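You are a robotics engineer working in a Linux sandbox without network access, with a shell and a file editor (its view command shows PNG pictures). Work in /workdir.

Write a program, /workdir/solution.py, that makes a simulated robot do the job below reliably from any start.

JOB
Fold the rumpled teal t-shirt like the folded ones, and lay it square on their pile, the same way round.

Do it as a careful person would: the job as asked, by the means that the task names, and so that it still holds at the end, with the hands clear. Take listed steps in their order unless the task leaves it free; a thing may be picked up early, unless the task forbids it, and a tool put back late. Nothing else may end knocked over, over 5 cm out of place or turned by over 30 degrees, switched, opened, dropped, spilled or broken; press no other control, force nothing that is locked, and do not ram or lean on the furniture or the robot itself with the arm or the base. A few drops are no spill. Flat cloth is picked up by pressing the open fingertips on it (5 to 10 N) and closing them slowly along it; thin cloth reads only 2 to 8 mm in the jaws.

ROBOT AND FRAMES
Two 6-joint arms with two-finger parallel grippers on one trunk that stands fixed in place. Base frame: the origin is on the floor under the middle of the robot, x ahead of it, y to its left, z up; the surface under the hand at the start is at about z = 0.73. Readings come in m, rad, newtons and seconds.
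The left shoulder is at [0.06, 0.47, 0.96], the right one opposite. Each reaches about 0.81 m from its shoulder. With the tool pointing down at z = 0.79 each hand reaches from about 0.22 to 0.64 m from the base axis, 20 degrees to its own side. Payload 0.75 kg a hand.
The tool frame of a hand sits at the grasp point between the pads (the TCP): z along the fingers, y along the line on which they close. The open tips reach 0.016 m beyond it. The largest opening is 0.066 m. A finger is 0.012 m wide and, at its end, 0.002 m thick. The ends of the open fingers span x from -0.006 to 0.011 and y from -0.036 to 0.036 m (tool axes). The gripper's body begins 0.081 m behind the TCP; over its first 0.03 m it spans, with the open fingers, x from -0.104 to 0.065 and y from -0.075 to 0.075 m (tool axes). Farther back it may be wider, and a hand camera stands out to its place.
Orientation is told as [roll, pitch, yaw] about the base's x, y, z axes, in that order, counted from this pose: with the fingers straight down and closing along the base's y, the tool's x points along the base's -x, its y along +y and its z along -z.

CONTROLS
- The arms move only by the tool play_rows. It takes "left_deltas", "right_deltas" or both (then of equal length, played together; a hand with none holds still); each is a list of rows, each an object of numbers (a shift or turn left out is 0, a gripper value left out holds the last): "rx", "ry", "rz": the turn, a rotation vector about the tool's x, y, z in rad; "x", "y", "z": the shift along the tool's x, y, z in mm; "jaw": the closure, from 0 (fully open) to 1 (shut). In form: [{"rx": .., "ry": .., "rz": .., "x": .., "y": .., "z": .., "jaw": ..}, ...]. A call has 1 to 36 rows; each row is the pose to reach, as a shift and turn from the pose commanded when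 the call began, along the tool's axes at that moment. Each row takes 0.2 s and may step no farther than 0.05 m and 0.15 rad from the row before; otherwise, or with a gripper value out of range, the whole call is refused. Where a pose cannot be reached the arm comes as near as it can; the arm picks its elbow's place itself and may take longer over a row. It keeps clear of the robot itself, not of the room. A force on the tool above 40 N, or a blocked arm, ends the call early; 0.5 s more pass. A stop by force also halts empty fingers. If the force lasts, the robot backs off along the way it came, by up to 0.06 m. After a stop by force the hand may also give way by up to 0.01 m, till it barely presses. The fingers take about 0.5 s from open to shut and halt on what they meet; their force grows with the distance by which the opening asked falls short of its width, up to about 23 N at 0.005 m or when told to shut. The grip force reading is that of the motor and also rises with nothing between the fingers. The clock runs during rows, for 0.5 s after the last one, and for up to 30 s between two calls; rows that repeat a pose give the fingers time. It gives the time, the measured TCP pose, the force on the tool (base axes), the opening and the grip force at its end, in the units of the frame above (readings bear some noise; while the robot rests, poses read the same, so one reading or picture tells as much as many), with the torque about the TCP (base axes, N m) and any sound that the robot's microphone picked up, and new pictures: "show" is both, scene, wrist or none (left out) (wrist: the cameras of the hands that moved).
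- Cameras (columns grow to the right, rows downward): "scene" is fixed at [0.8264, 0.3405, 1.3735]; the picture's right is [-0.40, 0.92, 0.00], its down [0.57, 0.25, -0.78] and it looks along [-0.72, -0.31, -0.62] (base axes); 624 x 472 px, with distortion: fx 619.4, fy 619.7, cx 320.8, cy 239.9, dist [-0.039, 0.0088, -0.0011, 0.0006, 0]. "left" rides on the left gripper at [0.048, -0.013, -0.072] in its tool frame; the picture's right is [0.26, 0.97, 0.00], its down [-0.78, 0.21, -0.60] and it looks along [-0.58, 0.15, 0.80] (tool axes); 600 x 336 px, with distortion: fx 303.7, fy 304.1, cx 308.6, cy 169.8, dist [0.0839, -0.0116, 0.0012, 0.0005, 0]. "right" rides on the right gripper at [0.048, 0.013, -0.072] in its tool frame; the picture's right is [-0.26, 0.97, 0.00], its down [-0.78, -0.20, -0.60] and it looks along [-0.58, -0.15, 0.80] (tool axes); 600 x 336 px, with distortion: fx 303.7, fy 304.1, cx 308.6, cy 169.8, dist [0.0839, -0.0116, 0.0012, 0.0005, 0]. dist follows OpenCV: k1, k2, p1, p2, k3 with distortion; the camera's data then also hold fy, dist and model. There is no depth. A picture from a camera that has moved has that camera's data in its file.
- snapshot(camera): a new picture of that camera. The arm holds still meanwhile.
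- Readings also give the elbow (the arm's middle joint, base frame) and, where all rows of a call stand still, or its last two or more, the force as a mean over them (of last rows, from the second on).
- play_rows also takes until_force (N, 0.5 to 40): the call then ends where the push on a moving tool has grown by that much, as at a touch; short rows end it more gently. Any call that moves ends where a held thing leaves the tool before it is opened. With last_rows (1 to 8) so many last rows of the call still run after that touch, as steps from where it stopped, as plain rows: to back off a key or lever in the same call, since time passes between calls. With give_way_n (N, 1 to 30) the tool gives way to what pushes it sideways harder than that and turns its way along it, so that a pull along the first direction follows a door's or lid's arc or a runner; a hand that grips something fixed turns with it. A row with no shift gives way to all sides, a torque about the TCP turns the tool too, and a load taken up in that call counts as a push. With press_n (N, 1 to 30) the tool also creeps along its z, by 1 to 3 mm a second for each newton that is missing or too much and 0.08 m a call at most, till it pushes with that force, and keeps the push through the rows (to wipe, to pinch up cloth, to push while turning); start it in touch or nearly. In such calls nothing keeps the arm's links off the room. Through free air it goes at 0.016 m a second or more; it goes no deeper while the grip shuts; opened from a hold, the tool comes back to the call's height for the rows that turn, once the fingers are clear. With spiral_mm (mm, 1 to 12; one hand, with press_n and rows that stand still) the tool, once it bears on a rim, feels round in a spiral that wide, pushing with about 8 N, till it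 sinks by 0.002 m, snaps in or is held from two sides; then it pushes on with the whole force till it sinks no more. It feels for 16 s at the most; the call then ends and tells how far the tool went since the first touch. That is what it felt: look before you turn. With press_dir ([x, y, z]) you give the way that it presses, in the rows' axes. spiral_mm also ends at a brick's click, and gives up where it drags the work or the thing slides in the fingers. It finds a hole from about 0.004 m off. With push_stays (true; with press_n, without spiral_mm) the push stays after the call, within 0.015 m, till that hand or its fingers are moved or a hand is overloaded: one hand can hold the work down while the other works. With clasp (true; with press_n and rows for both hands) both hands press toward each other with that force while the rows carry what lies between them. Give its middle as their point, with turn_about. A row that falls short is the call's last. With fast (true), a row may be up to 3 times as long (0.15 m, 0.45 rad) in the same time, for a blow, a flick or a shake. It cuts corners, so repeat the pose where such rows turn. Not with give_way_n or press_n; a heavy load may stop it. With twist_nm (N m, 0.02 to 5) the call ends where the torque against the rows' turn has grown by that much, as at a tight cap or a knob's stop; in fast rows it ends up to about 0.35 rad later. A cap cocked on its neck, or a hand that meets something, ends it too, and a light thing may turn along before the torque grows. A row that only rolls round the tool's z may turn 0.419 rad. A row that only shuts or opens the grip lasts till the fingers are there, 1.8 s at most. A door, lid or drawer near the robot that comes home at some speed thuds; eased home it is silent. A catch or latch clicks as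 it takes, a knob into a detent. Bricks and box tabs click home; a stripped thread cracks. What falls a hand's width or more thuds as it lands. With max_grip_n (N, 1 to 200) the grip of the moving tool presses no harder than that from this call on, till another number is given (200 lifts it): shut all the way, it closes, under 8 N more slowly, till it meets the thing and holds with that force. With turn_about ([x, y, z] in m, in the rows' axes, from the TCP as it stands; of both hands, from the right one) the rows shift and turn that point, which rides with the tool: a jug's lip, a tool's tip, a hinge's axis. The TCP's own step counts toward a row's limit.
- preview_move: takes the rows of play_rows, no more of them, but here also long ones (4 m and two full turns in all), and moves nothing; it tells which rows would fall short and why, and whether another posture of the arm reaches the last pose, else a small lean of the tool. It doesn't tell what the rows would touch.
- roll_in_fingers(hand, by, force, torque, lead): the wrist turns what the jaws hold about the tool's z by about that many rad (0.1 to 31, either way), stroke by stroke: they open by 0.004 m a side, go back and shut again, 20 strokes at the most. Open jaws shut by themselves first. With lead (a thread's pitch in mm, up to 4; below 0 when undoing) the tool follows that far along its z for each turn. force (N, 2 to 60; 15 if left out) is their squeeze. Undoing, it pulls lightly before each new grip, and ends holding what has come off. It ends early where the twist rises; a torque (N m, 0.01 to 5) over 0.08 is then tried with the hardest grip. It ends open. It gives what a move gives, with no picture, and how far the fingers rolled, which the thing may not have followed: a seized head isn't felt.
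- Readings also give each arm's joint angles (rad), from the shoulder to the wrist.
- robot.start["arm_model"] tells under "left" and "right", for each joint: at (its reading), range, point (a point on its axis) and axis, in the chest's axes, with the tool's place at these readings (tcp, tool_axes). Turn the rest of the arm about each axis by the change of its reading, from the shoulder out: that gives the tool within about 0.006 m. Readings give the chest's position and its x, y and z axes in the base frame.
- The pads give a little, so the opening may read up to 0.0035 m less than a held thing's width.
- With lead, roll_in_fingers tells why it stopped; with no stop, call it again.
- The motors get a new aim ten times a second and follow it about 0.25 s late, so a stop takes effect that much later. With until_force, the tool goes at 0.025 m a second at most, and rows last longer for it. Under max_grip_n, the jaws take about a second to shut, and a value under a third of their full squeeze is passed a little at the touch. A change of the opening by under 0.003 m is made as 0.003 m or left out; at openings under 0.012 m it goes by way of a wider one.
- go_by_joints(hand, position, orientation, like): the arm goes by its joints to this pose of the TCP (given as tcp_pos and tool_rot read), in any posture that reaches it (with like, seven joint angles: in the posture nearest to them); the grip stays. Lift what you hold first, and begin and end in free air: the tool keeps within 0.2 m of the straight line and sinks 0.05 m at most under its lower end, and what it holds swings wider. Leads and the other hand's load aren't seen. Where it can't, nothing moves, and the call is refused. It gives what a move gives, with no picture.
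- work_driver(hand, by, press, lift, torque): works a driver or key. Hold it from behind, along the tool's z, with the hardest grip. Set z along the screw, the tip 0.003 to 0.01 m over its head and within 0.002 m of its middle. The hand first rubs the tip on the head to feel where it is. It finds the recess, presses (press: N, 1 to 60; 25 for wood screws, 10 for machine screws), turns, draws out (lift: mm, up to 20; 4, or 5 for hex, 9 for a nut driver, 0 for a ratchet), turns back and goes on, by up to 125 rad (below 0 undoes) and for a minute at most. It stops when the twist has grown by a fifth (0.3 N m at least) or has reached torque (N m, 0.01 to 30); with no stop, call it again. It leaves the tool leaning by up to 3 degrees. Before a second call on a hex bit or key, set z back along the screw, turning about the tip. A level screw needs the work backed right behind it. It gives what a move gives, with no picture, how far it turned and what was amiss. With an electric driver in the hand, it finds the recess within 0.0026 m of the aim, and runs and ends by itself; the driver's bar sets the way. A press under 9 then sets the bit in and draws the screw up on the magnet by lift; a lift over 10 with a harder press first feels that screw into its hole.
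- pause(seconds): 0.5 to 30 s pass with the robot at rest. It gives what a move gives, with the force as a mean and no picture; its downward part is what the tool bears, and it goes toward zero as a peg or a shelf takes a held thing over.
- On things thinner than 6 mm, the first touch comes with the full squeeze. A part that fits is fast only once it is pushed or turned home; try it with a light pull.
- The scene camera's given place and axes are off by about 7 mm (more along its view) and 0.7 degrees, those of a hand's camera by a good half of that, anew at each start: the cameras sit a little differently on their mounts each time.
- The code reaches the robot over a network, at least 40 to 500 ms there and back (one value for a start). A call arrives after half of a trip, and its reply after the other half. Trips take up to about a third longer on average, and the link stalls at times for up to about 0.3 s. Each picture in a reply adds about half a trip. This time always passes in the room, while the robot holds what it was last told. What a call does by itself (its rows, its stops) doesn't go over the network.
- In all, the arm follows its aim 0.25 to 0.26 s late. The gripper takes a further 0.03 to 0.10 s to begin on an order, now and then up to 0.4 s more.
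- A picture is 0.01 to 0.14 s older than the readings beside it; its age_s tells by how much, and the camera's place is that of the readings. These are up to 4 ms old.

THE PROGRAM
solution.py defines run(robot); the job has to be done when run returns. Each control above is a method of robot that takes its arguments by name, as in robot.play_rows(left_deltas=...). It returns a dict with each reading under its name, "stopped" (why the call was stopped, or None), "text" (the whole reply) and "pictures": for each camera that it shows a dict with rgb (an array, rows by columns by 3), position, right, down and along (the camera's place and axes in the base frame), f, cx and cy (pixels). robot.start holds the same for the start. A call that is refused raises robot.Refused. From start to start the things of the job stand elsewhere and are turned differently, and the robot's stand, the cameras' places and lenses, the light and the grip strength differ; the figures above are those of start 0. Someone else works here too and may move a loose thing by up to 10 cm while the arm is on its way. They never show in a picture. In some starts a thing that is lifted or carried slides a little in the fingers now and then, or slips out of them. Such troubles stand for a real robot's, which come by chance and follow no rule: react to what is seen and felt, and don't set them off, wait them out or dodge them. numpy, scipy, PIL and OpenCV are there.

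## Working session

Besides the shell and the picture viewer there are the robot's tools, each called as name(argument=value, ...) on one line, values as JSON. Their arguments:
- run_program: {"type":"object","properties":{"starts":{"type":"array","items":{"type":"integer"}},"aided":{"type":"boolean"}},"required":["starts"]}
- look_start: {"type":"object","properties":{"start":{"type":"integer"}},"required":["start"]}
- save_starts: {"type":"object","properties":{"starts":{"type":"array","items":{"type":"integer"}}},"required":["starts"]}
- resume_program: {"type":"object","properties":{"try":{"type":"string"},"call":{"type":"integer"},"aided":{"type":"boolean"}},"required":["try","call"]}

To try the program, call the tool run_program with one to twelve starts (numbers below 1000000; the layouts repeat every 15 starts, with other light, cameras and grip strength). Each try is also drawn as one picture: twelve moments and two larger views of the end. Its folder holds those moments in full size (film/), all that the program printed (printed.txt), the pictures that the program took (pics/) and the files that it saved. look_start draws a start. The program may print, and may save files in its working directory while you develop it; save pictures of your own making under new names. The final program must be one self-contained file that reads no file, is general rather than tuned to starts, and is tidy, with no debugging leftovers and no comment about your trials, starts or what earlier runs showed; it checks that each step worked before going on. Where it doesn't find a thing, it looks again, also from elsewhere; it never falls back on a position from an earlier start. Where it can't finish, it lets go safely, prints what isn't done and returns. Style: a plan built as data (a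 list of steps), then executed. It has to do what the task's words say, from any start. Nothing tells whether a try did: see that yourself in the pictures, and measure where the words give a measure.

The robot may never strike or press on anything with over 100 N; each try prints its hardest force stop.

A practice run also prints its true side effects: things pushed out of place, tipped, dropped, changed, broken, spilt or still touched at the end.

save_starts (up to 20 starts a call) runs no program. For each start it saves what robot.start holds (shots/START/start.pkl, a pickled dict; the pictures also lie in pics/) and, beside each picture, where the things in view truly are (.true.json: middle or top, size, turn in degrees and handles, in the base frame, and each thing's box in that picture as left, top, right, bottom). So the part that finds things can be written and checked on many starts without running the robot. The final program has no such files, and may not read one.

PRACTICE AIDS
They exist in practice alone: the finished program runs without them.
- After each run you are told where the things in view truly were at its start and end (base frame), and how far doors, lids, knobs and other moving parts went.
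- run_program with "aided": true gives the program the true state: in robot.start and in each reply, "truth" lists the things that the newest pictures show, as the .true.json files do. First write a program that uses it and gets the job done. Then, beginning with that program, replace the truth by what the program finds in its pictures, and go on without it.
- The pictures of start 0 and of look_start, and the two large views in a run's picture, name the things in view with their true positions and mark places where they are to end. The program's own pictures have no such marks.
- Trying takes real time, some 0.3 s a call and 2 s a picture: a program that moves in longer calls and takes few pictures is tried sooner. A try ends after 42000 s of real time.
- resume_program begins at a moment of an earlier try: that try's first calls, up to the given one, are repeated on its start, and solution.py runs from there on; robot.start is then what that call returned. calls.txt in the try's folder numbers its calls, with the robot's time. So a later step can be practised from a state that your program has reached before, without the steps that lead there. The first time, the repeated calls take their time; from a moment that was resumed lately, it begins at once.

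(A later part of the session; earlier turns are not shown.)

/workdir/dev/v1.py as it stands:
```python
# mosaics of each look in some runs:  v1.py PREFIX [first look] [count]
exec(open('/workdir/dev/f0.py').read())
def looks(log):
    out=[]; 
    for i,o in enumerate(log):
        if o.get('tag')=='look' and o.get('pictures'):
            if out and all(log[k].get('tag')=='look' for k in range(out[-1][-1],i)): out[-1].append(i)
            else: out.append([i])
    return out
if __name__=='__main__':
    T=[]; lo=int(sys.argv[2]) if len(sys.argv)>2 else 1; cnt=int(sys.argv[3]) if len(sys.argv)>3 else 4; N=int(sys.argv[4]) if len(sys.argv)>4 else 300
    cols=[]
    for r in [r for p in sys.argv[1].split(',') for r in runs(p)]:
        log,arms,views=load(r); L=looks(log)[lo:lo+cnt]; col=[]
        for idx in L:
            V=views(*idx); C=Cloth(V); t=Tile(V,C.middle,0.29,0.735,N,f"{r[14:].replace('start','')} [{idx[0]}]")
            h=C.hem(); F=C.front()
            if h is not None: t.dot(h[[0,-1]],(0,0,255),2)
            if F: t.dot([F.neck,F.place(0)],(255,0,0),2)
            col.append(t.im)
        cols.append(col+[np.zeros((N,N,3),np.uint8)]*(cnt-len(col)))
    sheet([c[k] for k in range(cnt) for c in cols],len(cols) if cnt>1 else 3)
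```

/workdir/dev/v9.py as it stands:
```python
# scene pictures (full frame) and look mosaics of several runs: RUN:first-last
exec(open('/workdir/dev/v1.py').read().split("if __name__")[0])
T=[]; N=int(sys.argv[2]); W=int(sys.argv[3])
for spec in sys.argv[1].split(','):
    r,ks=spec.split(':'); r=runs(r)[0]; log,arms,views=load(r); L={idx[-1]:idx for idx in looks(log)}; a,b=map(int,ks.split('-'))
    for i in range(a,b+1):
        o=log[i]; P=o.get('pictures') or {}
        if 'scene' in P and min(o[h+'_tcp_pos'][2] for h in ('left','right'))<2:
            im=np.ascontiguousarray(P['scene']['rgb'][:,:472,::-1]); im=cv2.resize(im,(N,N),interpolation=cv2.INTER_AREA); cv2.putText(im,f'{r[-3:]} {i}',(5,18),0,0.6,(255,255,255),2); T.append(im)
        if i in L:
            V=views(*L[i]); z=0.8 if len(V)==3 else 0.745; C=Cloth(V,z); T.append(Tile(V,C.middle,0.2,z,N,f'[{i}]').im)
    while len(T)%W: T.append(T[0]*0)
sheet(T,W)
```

resume_program(try="023_start115", call=62, aided=true)

```text
start 115: the program ran to its end; ended at 264 s after 17 calls; force stops 0; side effects: pile board was pushed out of place; picture: runs/024_start115/film.png
truly, at the start (base frame, m): small teal t-shirt middle [0.431, 0.09, 0.762], its own corners (two of the hem, then the upper outer ends) [[0.356, 0.118, 0.731], [0.426, 0.096, 0.731], [0.436, -0.02, 0.731], [0.412, 0.183, 0.731]], the middle of its top edge [0.498, 0.036, 0.735], 21% lying open; folded orange t-shirt middle [0.479, -0.411, 0.769], turned -93.0 degrees; folded yellow t-shirt middle [0.489, -0.411, 0.748], turned -95.0 degrees; linen board middle [0.484, -0.407, 0.734], turned -94.0 degrees
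truly, at the end (base frame, m): small teal t-shirt middle [0.388, -0.16, 0.794], its own corners (two of the hem, then the upper outer ends) [[0.483, -0.127, 0.781], [0.428, -0.222, 0.794], [0.416, -0.131, 0.798], [0.445, -0.153, 0.789]], the middle of its top edge [0.502, -0.175, 0.781], 29% lying open
  [3] 18min A 0.077 hem half L 0.238 hw 0.159 0.168 bow 0.002 emb 0.001 over -0.001
    pile (0.395-0.154j) -6 b[0.401, -0.147]-98 o[0.396, -0.153]-96
    cost 4.6 [0.39+0.13j 0.38-0.23j] [ 87. 174.]
    grip [0.0061, 0.0065]
    held [0.005, 0.0062]
  [17] 26min A 0.039 pkg 0.198x0.218 out 0.002 off (-0.002-0.005j) 0.04
{'centre': [0.388, -0.16, 0.794], 'corners': [[0.276, -0.244, 0.809], [0.482, -0.264, 0.782], [0.496, -0.061, 0.8], [0.301, -0.095, 0.808]], 'top_z': 0.824, 'neck': [0.502, -0.175, 0.781]} b[0.401, -0.147]-98 o[0.396, -0.153]-96
```

```bash
cd /workdir; python dev/f18.py 024; python dev/v9.py 024_start115:9-17 380 4; grep -E "stack" runs/024_start115/trace.txt | cut -c1-250
```

```text
115 [17] pile half crest hand l 0.195x0.215 span 0.164
    l pinch 0.027 0.094 (aim 0.019 0.100) z 0.737 | u 0.043 h 0.337 ln -1.0 w5.4 | u 0.159 h 0.168 ln -0.0 w5.2 | u 0.003 h 0.024 ln -0.8 w5.0 
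    r pinch 0.178 0.094 (aim 0.186 0.098) z 0.736 | u 0.036 h 0.327 ln 0.6 w6.2 | u 0.152 h 0.174 ln 0.6 w6.2 | u 0.002 h 0.012 ln 0.4 w6.2 
    A [-0.031 -0.03  -0.025] B [0.133 0.166 0.171] crest -0.021 neck 0.196 0.063 emb 0.065
[7] stack n=22 t=228.4 real=1130 l:[0.395 0.213 0.888] e=[ 0.414 -1.621 11.094] F=[1.8, -0.7, 5.0] w=0.0568 r:[0.389 0.044 0.888] e=[-0.107  2.139  1.687] F=[-13.2, -19.1, -2.8] w=0.054 scene
[8] stack n=4 t=230.1 real=1136 l:[0.395 0.213 0.783] e=[ 1.72  -3.282 11.434] F=[2.7, -1.8, 4.7] w=0.0568 r:[0.389 0.044 0.783] e=[1.885 4.889 7.806] F=[3.3, 4.1, 3.8] w=0.054 scene right left
[9] stack n=5 t=233.6 real=1182 l:[0.39  0.217 0.74 ] e=[  7.619 -10.639  22.363] F=[1.1, -0.6, 20.3] w=0.0061 r:[0.385 0.038 0.74 ] e=[ 5.788 12.213 18.814] F=[0.5, 1.0, 10.9] w=0.0065 scene
[10] stack n=25 t=239.6 real=1304 l:[ 0.294 -0.173  1.136] e=[2.158 4.315 0.218] F=[-3.5, 19.8, -6.1] w=0.0054 r:[ 0.466 -0.212  1.141] e=[ -2.361   5.814 -13.742] F=[-4.2, -0.1, -7.2] w=0.0062 scene
[11] stack n=8 t=242.2 real=1361 l:[ 0.305 -0.065  0.967] e=[2.148 0.591 6.338] F=[-4.4, 21.1, -4.9] w=0.0052 r:[ 0.48  -0.092  0.966] e=[-3.193  2.593  9.111] F=[3.6, 2.4, 4.8] w=0.0062 scene
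[12] stack n=13 t=245.7 real=1458 l:[ 0.294 -0.209  0.816] e=[ 5.148 -0.753  9.986] F=[2.4, -3.1, 4.9] w=0.005 r:[ 0.464 -0.244  0.819] e=[-5.733  7.9   -5.531] F=[12.4, 6.8, -1.7] w=0.0062 scene
[13] stack n=6 t=248.0 real=1513 l:[ 0.292 -0.224  0.956] e=[ -0.049   1.619 -34.135] F=[0.0, 1.2, -5.6] w=0.0301 r:[ 0.463 -0.259  0.959] e=[ -3.934   3.649 -14.382] F=[-1.6, -0.9, -6.2] w=0.0304 scene
```

View /workdir/viz/a.png

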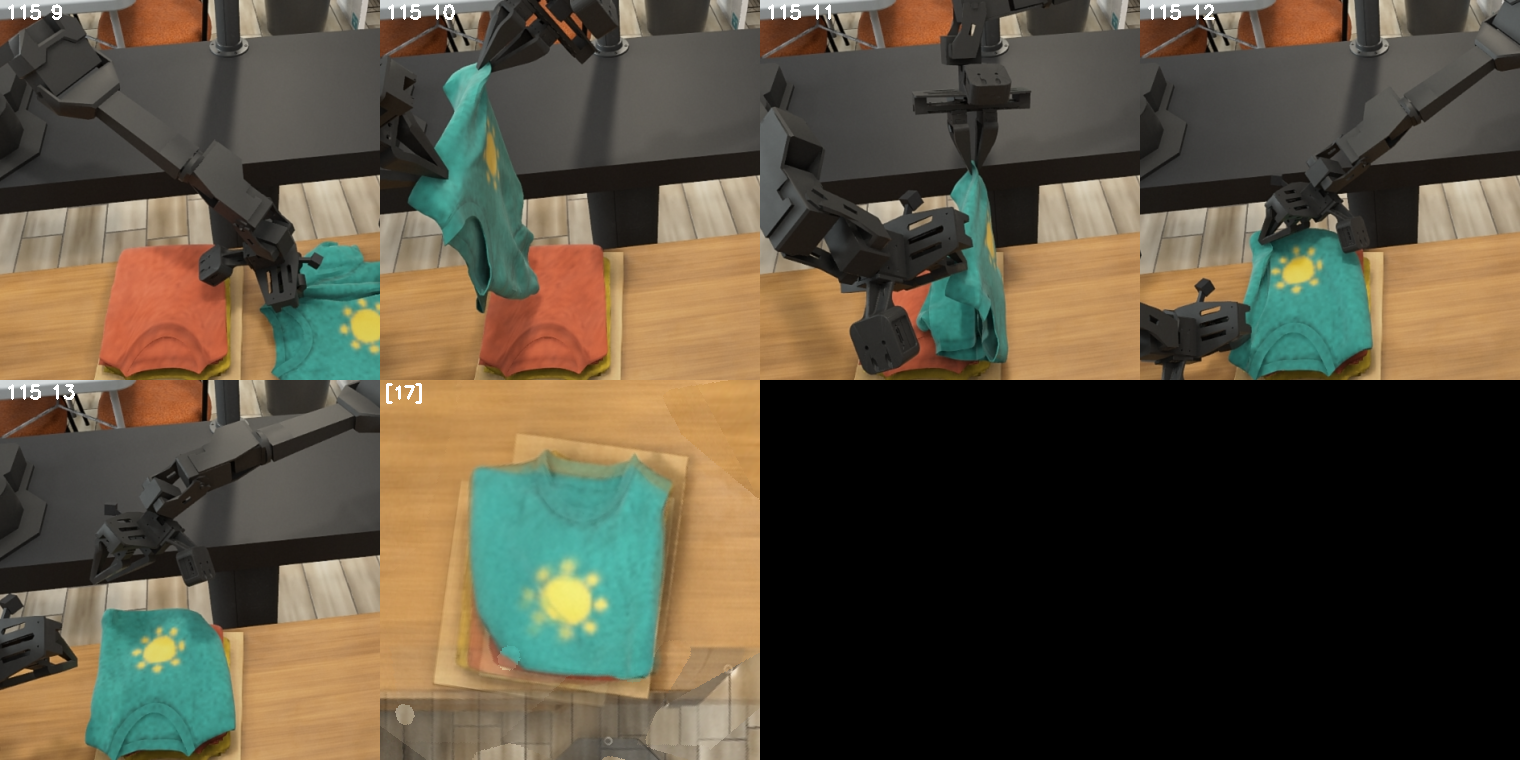

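View /workdir/runs/024_start115/film.png

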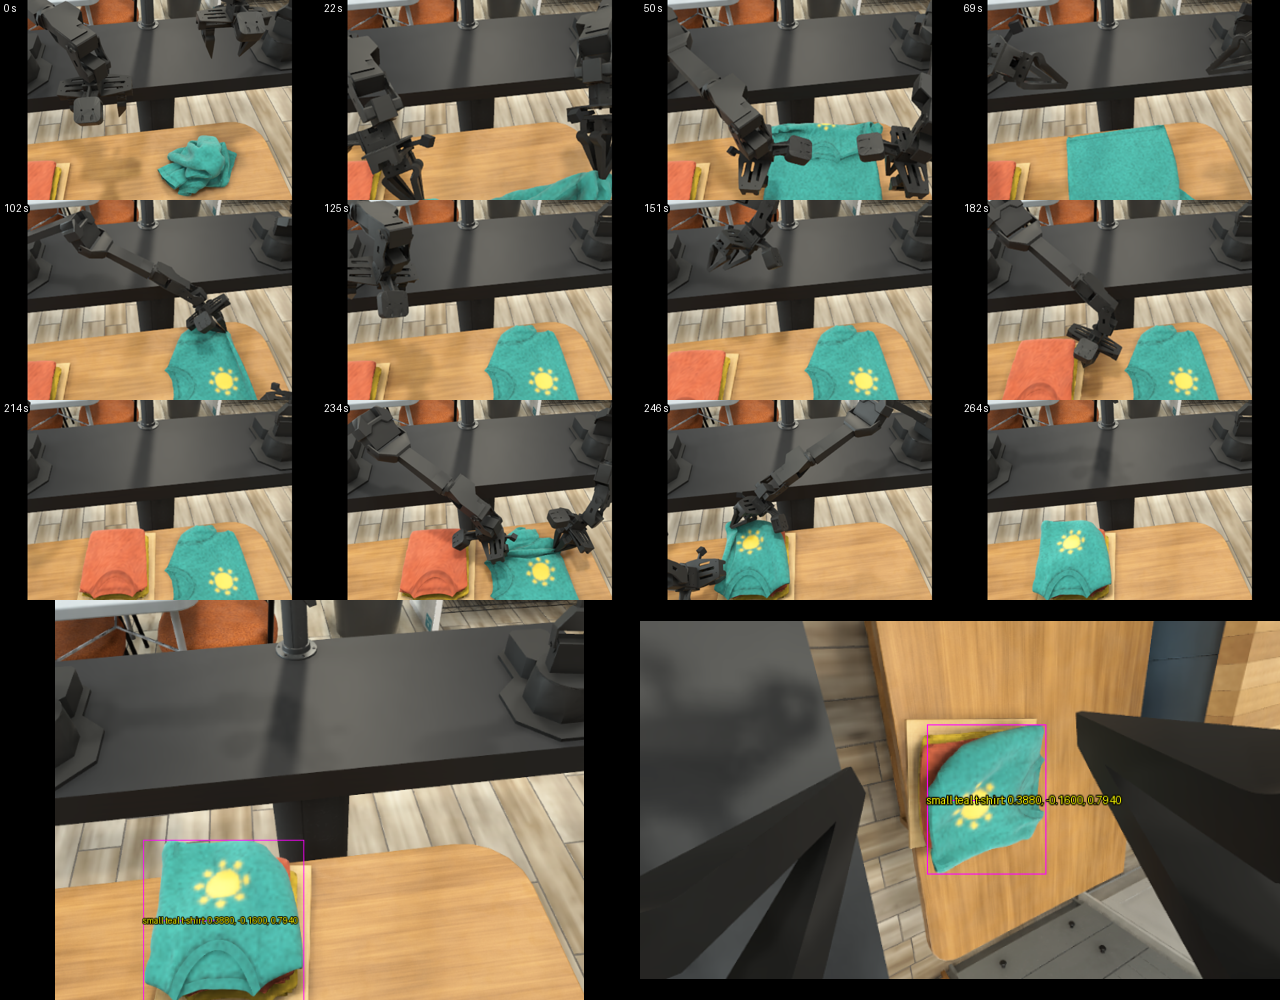

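```bash
cd /workdir; wc -l src/*.py; cat src/p5_job.py
```

```text
  276 src/p1_arm.py
  260 src/p2_view.py
  255 src/p3_find.py
  225 src/p4_plan.py
  492 src/p5_job.py
 1508 total


# ---------------------------------------------------------------- the job

def mirrored(*points):
    return np.r_[points, np.conj(points)]


STRING = Drape(0.0, [(0.5, 0.53), (0.36, 0.39), (0.04, 0.06), (0.0, 0.025)], mirrored(0.02j, 0.25 + 0.07j, 0.48 + 0.03j))
SHAKE = Drape(0.44, [(0.34, 0.33), (0.29, 0.22), (0.0, 0.025)], mirrored(0.22j, 0.27 + 0.17j))
FLATTEN = Drape(0.29, [(0.16, 0.48), (0.36, 0.47), (0.36, 0.47), (0.33, 0.35), (0.04, 0.05), (0.0, 0.02)],
                mirrored(-0.025 + 0.16j, 0.33 + 0.19j, 0.44 + 0.1j))
# The rows for each leg of FLATTEN: it swings the shirt out beyond the hands' reach before it is drawn flat.
FLING = (2, 2, 1, 9, 2)
HALVE = Drape(None, [(0.24, 0.255), (0.03, 0.05), (0.0, 0.025)], mirrored(-0.01 + 0.16j, 0.1 + 0.2j, 0.17 + 0.21j, 0.215 + 0.15j))
WRAP = Drape(None, [(0.035, 0.345), (0.135, 0.235), (0.155, 0.17), (0.135, 0.135), (0.04, 0.05), (0.0, 0.022)], mirrored(-0.02 + 0.115j, 0.17 + 0.115j))

# How cloth is pinched: the opening, how far below the surface the fingertips are sent, and the least
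# that the jaws read when they hold enough layers.
Grip = namedtuple("Grip", "opening depth thickness")
TIP_GRIP, HEM_GRIP = Grip(0.04, -0.001, 0.001), Grip(0.035, 0.004, 0.001)
SIDE_GRIP, WRAP_GRIP = Grip(0.042, 0.006, 0.0024), Grip(0.055, 0.008, 0.0042)

# A fold comes to lie this far beyond the line on which it was pinched.
FOLD_BULGE = 0.018
# The share of its length, from the hem, at which the shirt is halved, and how far from its ends the half is taken.
HALVING_SHARE, WRAP_INSET = 0.485, 0.022
# The rounded edges of a shirt on the pile make it look this much smaller all round.
ROUNDING = 0.006
HEM_INSET, FOLD_STRETCH, LONGEST_SPAN, MOST_EFFORT = 0.001, 0.007, 0.5, 60
# A hand that presses down slides away from its shoulder by this share of the way that it is held back.
SPLAY = 0.6
TAUT_FORCE, PULL_FORCE, PUSH_FORCE = 14, 10, 4
# The board under the pile: its top, its rim beside the shirts, and the way over which a slant grows e-fold in a push.
BOARD_Z, BOARD_RIM, SLEW = TABLE_Z + 0.008, 0.022, 0.177
LONGEST_SLIDE = 0.135


def shifted(poses, shift):
    return {arm: Pose(pose.position + shift, pose.axes) for arm, pose in poses.items()}


def parted(poses, shift):
    """The left hand shifted this way and the right hand the other."""
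    return {arm: Pose(pose.position + at(arm.side * shift, 0.0), pose.axes) for arm, pose in poses.items()}


def cheapest(moves):
    return min(moves, key=lambda move: move.cost)


def ring(middle, radius):
    return middle + radius * np.exp(0.25j * np.pi * np.arange(8))


class Job:
    """What the robot knows of the table, and the steps and tests that PLAN is made of."""

    def __init__(self, robot):
        self.body = Body(robot)
        self.arms = self.body.arms
        self.samples = {}
        self.table = self.pile = self.home = self.cloth = self.hem = self.front = self.half = self.package = None
        self.on_pile = self.pile_moved = False
        self.widest, self.stack_miss = SHAKE.span, 0j

    # -------------------------------------------------------- looking

    def travel(self, poses, opening, show=None):
        """Bring hands to these poses through free air; a hand that is not needed gets out of the way first."""
        rests = {arm: posture(arm, *OVERVIEWS[-1]) for arm in self.arms if arm not in poses}
        rests = {arm: rest for arm, rest in rests.items() if rows_needed(arm.goal, rest) > 0.5}
        stopped = (rests and self.body.move(Way(rests), between=by_joints)
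                   or self.body.move(Way(poses, opening), Way(poses), between=by_joints, show=show))
        if stopped:
            raise Setback(stopped)

    def view_from(self, poses):
        self.travel(poses, JAW_SPAN, "wrist")
        views = self.body.views()
        self.samples.update((view.arm, view) for view in views)
        return views

    def views_from(self, postures):
        return [view for numbers in postures for view in self.view_from({arm: posture(arm, *numbers) for arm in self.arms})]

    def close_views(self, points, z, count, earlier=()):
        arm, views = min(self.arms, key=lambda arm: abs(flat(arm.shoulder) - points.mean())), list(earlier)
        for _ in range(count):
            views += self.view_from({arm: vantage(self.samples[arm], points, z, views)})
        return views

    def survey(self):
        """Calibrate the arms and find the table and the pile; a second round looks from other places."""
        views = []
        for offset in (0, (-0.02, 0.03, -0.01, 0.15, 0.05, -0.05)):
            views += self.views_from(np.add(SURVEY, offset))
            for arm in self.arms:
                mask_fingers(arm, views)
            table = find_table(views) if len(calibrate(self.arms, views)) >= 10 else None
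            near = None if table is None else spot_pile(views, table)
            if near is not None:
                for arm in self.arms:
                    arm.walls = far_edges(table)
                self.measure_pile(near)
                self.table = table
                return
        raise Setback("the table or the pile cannot be made out")

    def measure_pile(self, near):
        """Find the pile close to a point: by its orange shirt, or by the teal one once that covers it."""
        views = []
        for radius in (0.14, 0.19, 0.24):
            views = self.close_views(ring(near, radius), TABLE_Z + 0.06, 2 if views else 3, views)
            pile = self.pile_under_shirt(views) if self.on_pile else find_pile(views, near)
            if pile:
                self.pile = pile
                self.home = self.home if self.pile_moved else pile
                return
        raise Setback("the pile cannot be made out")

    def pile_under_shirt(self, views):
        cloth = Cloth(views, self.cloth.z)
        package = cloth.folded(cloth.z) if cloth.whole else None
        if package is None:
            return None
        slant, offset = package.collar / self.package.collar, self.pile.middle - self.package.middle
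        self.cloth, self.package = cloth, package
        return self.pile._replace(middle=package.middle + slant * offset, collar=slant * self.pile.collar)

    def look(self):
        """Find the shirt and work out how it lies."""
        if self.table is None:
            self.survey()
        self.hem = self.front = self.half = self.package = None
        if self.on_pile:
            self.cloth = Cloth(self.close_views(ring(self.pile.middle, 0.16), self.pile.top, 3), self.pile.top + 0.018)
            self.on_pile = self.cloth.area > 0 and (self.cloth.inside(ring(self.pile.middle, 0.06)) > 0).any()
        if not self.on_pile:
            views = self.views_from(OVERVIEWS)
            self.cloth = Cloth(views)
            if not self.cloth.whole:
                views += self.views_from([numbers for numbers in SURVEY if numbers not in OVERVIEWS])
                self.cloth = Cloth(views)
            if self.cloth.area < 0.008:
                raise Setback("the shirt cannot be found")
            if self.cloth.area < 0.055:
                self.cloth = Cloth(views, TABLE_Z + 0.02)
            elif self.cloth.area < 0.095:
                self.half = Cloth(views, TABLE_Z + 0.01).front(SHIRT_LENGTH / 2 + 0.01)
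            if self.is_pile_home():
                self.hem, self.front = self.cloth.hem(), self.cloth.front(SHIRT_LENGTH)
        self.package = self.cloth.folded(self.cloth.z)

    def room(self, *piles):
        """How far each cell of ROOM_GRID lies inside the table's edge and clear of the pile, or piles."""
        return np.min([self.table] + [-0.03 - wall.beyond(ROOM_GRID.points) for wall in self.body.left.walls]
                      + [beyond(pile, ROOM_GRID.points) - 0.04 for pile in (self.pile, *piles)], 0)

    # -------------------------------------------------------- tests

    @property
    def width(self):
        return self.pile.width + 2 * ROUNDING

    @property
    def length(self):
        return self.pile.length + 2 * ROUNDING

    def is_pile_home(self):
        return abs(self.pile.middle - self.home.middle) < 0.03 and abs(np.angle(self.pile.collar / self.home.collar)) < 0.3

    def is_at_hand(self):
        return not self.on_pile and self.is_pile_home() and self.pinch_effort(*self.cloth.tips(0.024), LOOSE) < 20

    def shows_hem(self):
        return self.hem is not None

    def lies_face_up(self):
        return self.front is not None

    def is_halved(self):
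        half = self.half
        return (half is not None and abs(half.length - self.length) < 0.024 and half.bow < 0.012
                and ((half.cloth.outline - half.neck) / half.way).real.max() < 0.018)

    def is_folded(self):
        package = self.package
        return (package is not None and abs(package.width - self.width) < 0.026 and abs(package.length - self.length) < 0.026
                and beyond(package, self.cloth.outline).max() < 0.017)

    def is_ready_to_stack(self):
        return self.is_halved() and self.is_pile_near() or self.on_pile and self.is_folded()

    def is_pile_near(self):
        return self.stack_effort(self.pile) < self.stack_effort(self.station) + 3

    def is_stacked(self):
        if not (self.on_pile and self.is_folded()):
            return False
        misses = (corners_of(self.package) - corners_of(self.pile._replace(width=self.width, length=self.length))) / self.pile.collar
        return max(np.abs(misses.real).max(), np.abs(misses.imag).max()) < 0.023

    def is_done(self):
        return self.is_stacked() and self.is_pile_home()

    # -------------------------------------------------------- handling cloth

    def pinch(self, poses, grip):
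        """Press the open fingertips on the cloth and close them along it; a hand that gets too little goes deeper."""
        body = self.body
        poses = {arm: Pose(pose.position + 0.008 * abs(pose.axes[2, 0]) * UP, pose.axes) for arm, pose in poses.items()}
        self.travel(shifted(poses, 0.14 * UP), grip.opening)
        if body.move(Way(shifted(poses, 0.035 * UP), rows=4), show="wrist") or not all([arm.settle() for arm in poses]):
            raise Setback("the hands cannot get at the shirt")
        if self.cloth.has_moved(body.views()):
            raise Setback("the shirt has been moved")
        lacking = poses
        for depth in grip.depth + np.array([0.0, 0.004, 0.008]):
            down = {arm: Pose(pose.position + at(SPLAY * (depth + 0.003) * unit(flat(arm.shoulder - pose.position)), -depth), pose.axes)
                    for arm, pose in lacking.items()}
            if body.move(Way(shifted(lacking, 0.008 * UP), grip.opening), Way(down, rows=2), Way(down), Way(down, 0.0)):
                body.move(Way({arm: arm.goal for arm in lacking}, 0.0))
            lacking = {arm: pose for arm, pose in lacking.items() if not grip.thickness <= arm.width < 0.6 * grip.opening}
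            if not lacking:
                return
        if not all(0.001 <= arm.width < 0.6 * grip.opening for arm in lacking):
            raise Setback("a pinch came up empty")

    def let_go(self, arms, away=0j):
        """Open the hands where they are, then take them up."""
        poses = {arm: arm.goal for arm in arms}
        if self.body.move(Way(poses, 0.03), Way(shifted(poses, at(away, 0.025)), rows=2), Way(shifted(poses, at(away, 0.14)))):
            self.body.move(Way({arm: Pose(arm.goal.position + 0.1 * UP, arm.goal.axes) for arm in arms}, 0.03))

    def withdraw(self):
        """Open and raise whichever hand is down at the table."""
        low = [arm for arm in self.arms if arm.pose().position[2] < TABLE_Z + 0.13]
        if low:
            self.let_go(low)

    def pull_taut(self, poses, line, most):
        """Part the hands until the cloth between them pulls; returns how far each went."""
        self.body.move(Way(parted(poses, 0.015 * line), rows=2))
        self.body.move(Way(parted(poses, most * line)), until_force=TAUT_FORCE)
        return np.mean([arm.side * (flat(arm.goal.position - pose.position) / line).real for arm, pose in poses.items()]) * line

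    def perform(self, move, grip, spread=0.0, fling=None):
        """Pinch, lift, lay down and let go. While it hangs, the cloth may be spread by up to so much."""
        if move.cost > MOST_EFFORT:
            raise OutOfReach("the hands cannot do that from here")
        self.pinch(move.poses[0], grip)
        poses, last = move.poses, move.holds[-1]
        stopped = self.body.move(*map(Way, poses[1:move.hang + 1]))
        if spread > 0.03 and not stopped:
            gained = self.pull_taut(poses[move.hang], last.line, spread / 2)
            poses = [parted(stop, gained) for stop in poses]
        if fling and not stopped:
            stopped = self.body.move(*(Way(stop, rows=rows) for stop, rows in zip(poses[move.hang + 1:], fling)), fast=True)
        else:
            stopped = self.body.move(*map(Way, poses[move.hang + (not stopped):]))
        if stopped:
            self.body.move(Way(poses[-1]))
        self.let_go(poses[0], 0.015 * unit(last.middle - move.holds[-2].middle))

    def pinch_effort(self, first, second, leans=ROUGH):
        return np.min([effort(self.arms, [hold], leans) for hold in pinches(first, second)], 0)

    def takes(self, first, second, leans=FINE):
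        """The ways of pinching two points that are not much harder than the easiest."""
        holds = pinches(first, second)
        efforts = [effort(self.arms, [hold], leans) for hold in holds]
        return [hold for hold, own in zip(holds, efforts) if own < min(efforts) + 4]

    # -------------------------------------------------------- steps with the shirt

    def fetch(self):
        """Drag the shirt by one end to where both hands can take it."""
        if not (self.on_pile or self.is_pile_home()):
            return self.return_pile()
        places = ROOM_GRID.points[::6, ::6][self.room()[::6, ::6] > 0.05]
        tips, floor = ([self.pile.middle] * 2, self.pile.top) if self.on_pile else (self.cloth.tips(0.024), TABLE_Z)
        moves = []
        for tip, other in (tips, tips[::-1]):
            apart = np.abs(other - places)
            costs = (self.pinch_effort(places, places + unit(other - places) * np.clip(apart, 0.3, SHAKE.span))
                     + excess((0.38 - apart) / 0.03) + 5 * np.abs(places - tip))
            for arm in self.arms:
                best = np.argmin(costs + excess((np.abs(places - flat(arm.shoulder)) - 0.64) / 0.02))
                holds = [Hold(tip + share * (places[best] - tip), z, unit(places[best] - tip))
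                         for share, z in ((0, floor), (0.1, floor + 0.08), (0.5, floor + 0.12), (1, TABLE_Z + 0.025))]
                move = plan_move([arm], holds[:2], holds[2:], LOOSE)
                moves.append(move._replace(cost=move.cost + costs[best]))
        self.perform(cheapest(moves), TIP_GRIP)

    def string_out(self):
        """Hang the shirt by one end and lay it out in a line, then by the end that hung lowest."""
        def afterwards(place):
            return self.pinch_effort(place(0.02), place(0.46))

        held = self.cloth.middle
        for again in (False, True):
            if again:
                self.look()
            tip = max(self.cloth.tips(0.018), key=lambda tip: abs(tip - held))
            arm = min(self.arms, key=lambda arm: abs(tip - flat(arm.shoulder)))
            move = cheapest(plan_drape([arm], self.room(), Hold(tip, TABLE_Z, 1j), STRING, trail, afterwards, LOOSE) for trail in (1, -1))
            self.perform(move, TIP_GRIP)
            held = move.holds[-1].middle
        self.widest = LONGEST_SPAN

    def shake_out(self):
        """Lift the shirt by its two furthest tips, pull it taut and lay it down again."""
        def afterwards(place):
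            return self.pinch_effort(place(0.25 + 0.145j), place(0.25 - 0.145j))

        tips = self.cloth.tips(0.024)
        drape = SHAKE._replace(span=max(abs(tips[0] - tips[1]), 0.28))
        move = cheapest(plan_drape(self.arms, self.room(), pinch, drape, 1, afterwards, LOOSE) for pinch in self.takes(*tips, LOOSE))
        self.perform(move, TIP_GRIP, self.widest - drape.span)

    def lay_flat(self):
        """Lift the shirt by the corners of its hem and lay it down with the print on top."""
        def afterwards(place):
            return self.pinch_effort(place(0.2 + 0.145j), place(0.2 - 0.145j))

        way, emblem = unit(self.hem[-1] - self.hem[0]), self.cloth.emblem
        first, last = self.hem[0] + way * (0.014 + 1j * HEM_INSET), self.hem[-1] + way * (-0.014 + 1j * HEM_INSET)
        face_up = emblem is not None and ((emblem - first) / way).imag > 0.18 and self.cloth.reach(emblem, 1j * way) > 0.08
        move = cheapest(plan_drape(self.arms, self.room(), pinch, FLATTEN, np.sign((pinch.line / way).real) * (-1 if face_up else 1),
                                   afterwards) for pinch in self.takes(first, last))
        self.perform(move, HEM_GRIP, fling=FLING)

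    def halve(self):
        """Lift the shirt across its middle and lay it down on its lower half, clear of the pile's way."""
        front, costs = self.front, self.wrap_efforts(self.station)

        def afterwards(place):
            way, efforts = place(1) - place(0), []
            for (side, hand), cost in costs.items():
                pinch = Hold(place(0) + way * (0.1 + 0.5j * side * self.width), TABLE_Z, hand * way, self.length - 0.068)
                efforts.append(cost + effort(self.arms, [pinch], WRY) + 0.5 * swing_between(pinch.line, hand * self.station.collar) ** 2)
            return np.min(efforts, 0)

        sides = (front.place(HALVING_SHARE * front.length + 1j * side * (front.half_width(side) - 0.014)) for side in (1, -1))
        self.perform(cheapest(plan_drape(self.arms, self.room(*self.lane()), pinch, HALVE._replace(span=pinch.span + FOLD_STRETCH),
                                         np.sign((1j * front.way / pinch.line).real), afterwards)
                              for pinch in self.takes(*sides)), SIDE_GRIP)

    def wrap_holds(self, place, side, hand, span):
        """The holds with which a halved shirt, taken by the fold line of one side, is laid on a place.

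        `hand` is 1 if the left hand has the collar's end, else -1.
        """
        middle = place.middle + place.collar * (-0.009 + 1j * side * (self.width / 2 - FOLD_BULGE))
        return drape_holds(WRAP._replace(span=span + FOLD_STRETCH), middle, hand * place.collar, side * hand, place.top)

    def wrap_efforts(self, pile):
        """How hard it is to lay the shirt on a pile, for each side and hand that may be used."""
        pile = pile._replace(collar=pile.collar + 0 * pile.middle)
        return {(side, hand): effort(self.arms, self.wrap_holds(pile, side, hand, self.length - 0.068)[::-1], ALOFT)
                for side in (1, -1) for hand in (1, -1)}

    def stack_effort(self, pile):
        return np.min(list(self.wrap_efforts(pile).values()), 0)

    def stack(self):
        """Lift the halved shirt by one side's fold line and lay it on the pile in a zigzag that folds both sides under."""
        half, moves = self.half, []
        for side in (1, -1):
            for hand, pinch in zip((-1, 1), pinches(*half.ends(side * self.width / 2, WRAP_INSET))):
                holds = self.wrap_holds(self.pile, side, hand, pinch.span)
                move = plan_move(self.arms, lifting(pinch, holds[0], 0.25), holds)
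                moves.append(move._replace(cost=move.cost + excess((-pinch.line.imag - 0.2) / 0.15)))
        self.perform(cheapest(moves), WRAP_GRIP)
        self.on_pile = True

    # -------------------------------------------------------- steps with the pile

    @cached_property
    def station(self):
        """The nearest place on the table at which both hands can lay a shirt on the pile."""
        home = self.home
        shifts = np.add.outer(np.linspace(-0.15, 0.1, 11), 1j * np.linspace(-0.42, 0.42, 43)).ravel()
        shifts = home.collar * shifts[np.abs(shifts.real) <= 0.5 * np.abs(shifts.imag)]
        margins = ROOM_GRID.sample(self.table, corners_of(home)[:, None] + shifts)
        costs = (self.stack_effort(home._replace(middle=home.middle + shifts)) + 25 * np.abs(shifts)
                 + excess((np.minimum(margins[:, np.abs(shifts).argmin(), None], 0.02) - margins) / 0.005).sum(0))
        return home._replace(middle=home.middle + shifts[costs.argmin()])

    def lane(self):
        """The places that the pile passes on its way to the station."""
        return [self.home._replace(middle=middle) for middle in np.linspace(self.pile.middle, self.station.middle, 5)]

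    def slide_pile(self, goal, pull):
        """Move the pile a stretch toward a goal: pull the board by a fingertip on its rim, or push it by its edge.

        The spot that is touched is the one that also turns the board the way the goal lies.
        """
        body, pile, sign = self.body, self.pile, -1 if pull else 1
        shift = goal.middle - pile.middle
        shift /= np.ceil(abs(shift) / LONGEST_SLIDE)
        side = max((1j, -1j, 1, -1), key=lambda side: (-sign * shift / pile.collar / side).real)
        half = (pile.length if side.real else pile.width) / 2 + (BOARD_RIM / 2 if pull else BOARD_RIM)
        spots = side * (half + 1j * np.linspace(-0.07, 0.07, 29))
        slant = np.clip(np.angle(goal.collar / pile.collar), -abs(shift), abs(shift))
        ways = shift + spots * pile.collar * (np.exp(1j * slant) - 1)
        best = np.argmin(np.abs(np.angle(-sign * spots * pile.collar / ways) * (np.exp(sign * np.abs(ways) / SLEW) - 1) - slant))
        touch, outward = pile.middle + pile.collar * spots[best], side * pile.collar
        points = [touch + (0 if pull else 0.018 * outward), touch + ways[best] + 0.012 * unit(ways[best])]
        first, last = cheapest(poking(arm, points, BOARD_Z if pull else TABLE_Z, -outward) for arm in self.arms).poses
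        arm, aside = next(iter(first)), at(0.015 * outward, 0.0)
        self.travel(shifted(first, 2 * aside + 0.13 * UP), 0.0)
        if (body.move(Way(shifted(first, aside + 0.012 * UP), rows=10), Way(shifted(first, 0.5 * aside + 0.008 * UP)))
                or not arm.settle() or body.move(Way(shifted(first, 0.005 * UP)), Way(first))):
            raise Setback("the hand cannot get at the board")
        self.pile_moved = True
        body.move(Way(first, rows=4), Way(last, rows=int(abs(shift) / 0.014) + 1),
                  press_n=PULL_FORCE if pull else PUSH_FORCE, press_dir=(-arm.command.axes[2]).tolist())
        rest = {arm: arm.pose()}
        body.move(Way(shifted(rest, 0.06 * UP + (0 if pull else aside))), Way(shifted(rest, 3 * aside + 0.22 * UP)),
                  Way(shifted(rest, 3 * aside + 0.18 * UP), rows=2))
        arm.settle()
        self.measure_pile(pile.middle + shift)

    def draw_pile(self):
        self.measure_pile(self.pile.middle)
        for _ in range(5):
            if not self.is_pile_near():
                self.slide_pile(self.station, pull=True)

    def return_pile(self):
        """Push the pile back, stopping a little short so that the board stays on the table."""
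        goal = self.home._replace(middle=self.home.middle + 0.008 * unit(self.pile.middle - self.home.middle))
        self.measure_pile(self.pile.middle)
        for _ in range(5):
            if abs(self.pile.middle - goal.middle) > 0.018:
                self.slide_pile(goal, pull=False)


# ---------------------------------------------------------------- the plan

# A step is skipped when its result, or that of a later one, shows. It is given up for an earlier one after so many tries.
Step = namedtuple("Step", "name act done tries")

PLAN = [
    Step("bring the shirt within reach of both hands", Job.fetch, Job.is_at_hand, np.inf),
    Step("string it out if shaking did not help", Job.string_out, Job.is_at_hand, 3),
    Step("shake it out until its hem shows", Job.shake_out, Job.shows_hem, 1),
    Step("lay it flat and face up", Job.lay_flat, Job.lies_face_up, 3),
    Step("fold it in half", Job.halve, Job.is_halved, 2),
    Step("draw the pile within reach of both hands", Job.draw_pile, Job.is_ready_to_stack, np.inf),
    Step("fold its sides under and lay it square on the pile", Job.stack, Job.is_stacked, 4),
    Step("slide the pile back to its place", Job.return_pile, Job.is_done, np.inf),
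]
MOST_STEPS = 36


def execute(job, plan):
    """Look, then take the step after the furthest one whose result shows; returns the steps that are left."""
    left, tries = plan, np.zeros(len(plan))
    for _ in range(MOST_STEPS):
        number = 0
        try:
            job.look()
            ready = [0] + [k + 1 for k, step in enumerate(plan) if step.done(job)]
            left = plan[ready[-1]:]
            if not left:
                break
            number = max((k for k in ready if tries[k] < plan[k].tries), default=0)
            print(plan[number].name)
            plan[number].act(job)
            tries[number] += 1
            tries[number + 1:] = 0
        except (Setback, job.body.robot.Refused) as setback:
            print(f"  setback: {setback}")
            tries[number] += np.inf if isinstance(setback, OutOfReach) else 0.5
            job.withdraw()
    return left


def run(robot):
    job = Job(robot)
    left = execute(job, PLAN)
    try:
        if left and job.pile_moved and not job.is_pile_home():
            job.return_pile()
        job.travel({arm: posture(arm, *OVERVIEWS[-1]) for arm in job.arms}, JAW_SPAN)
    except (Setback, robot.Refused) as setback:
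        print(f"  setback: {setback}")
        job.withdraw()
    print("Not done: " + "; ".join(step.name for step in left) if left else "Done: the shirt lies folded on the pile.")
```

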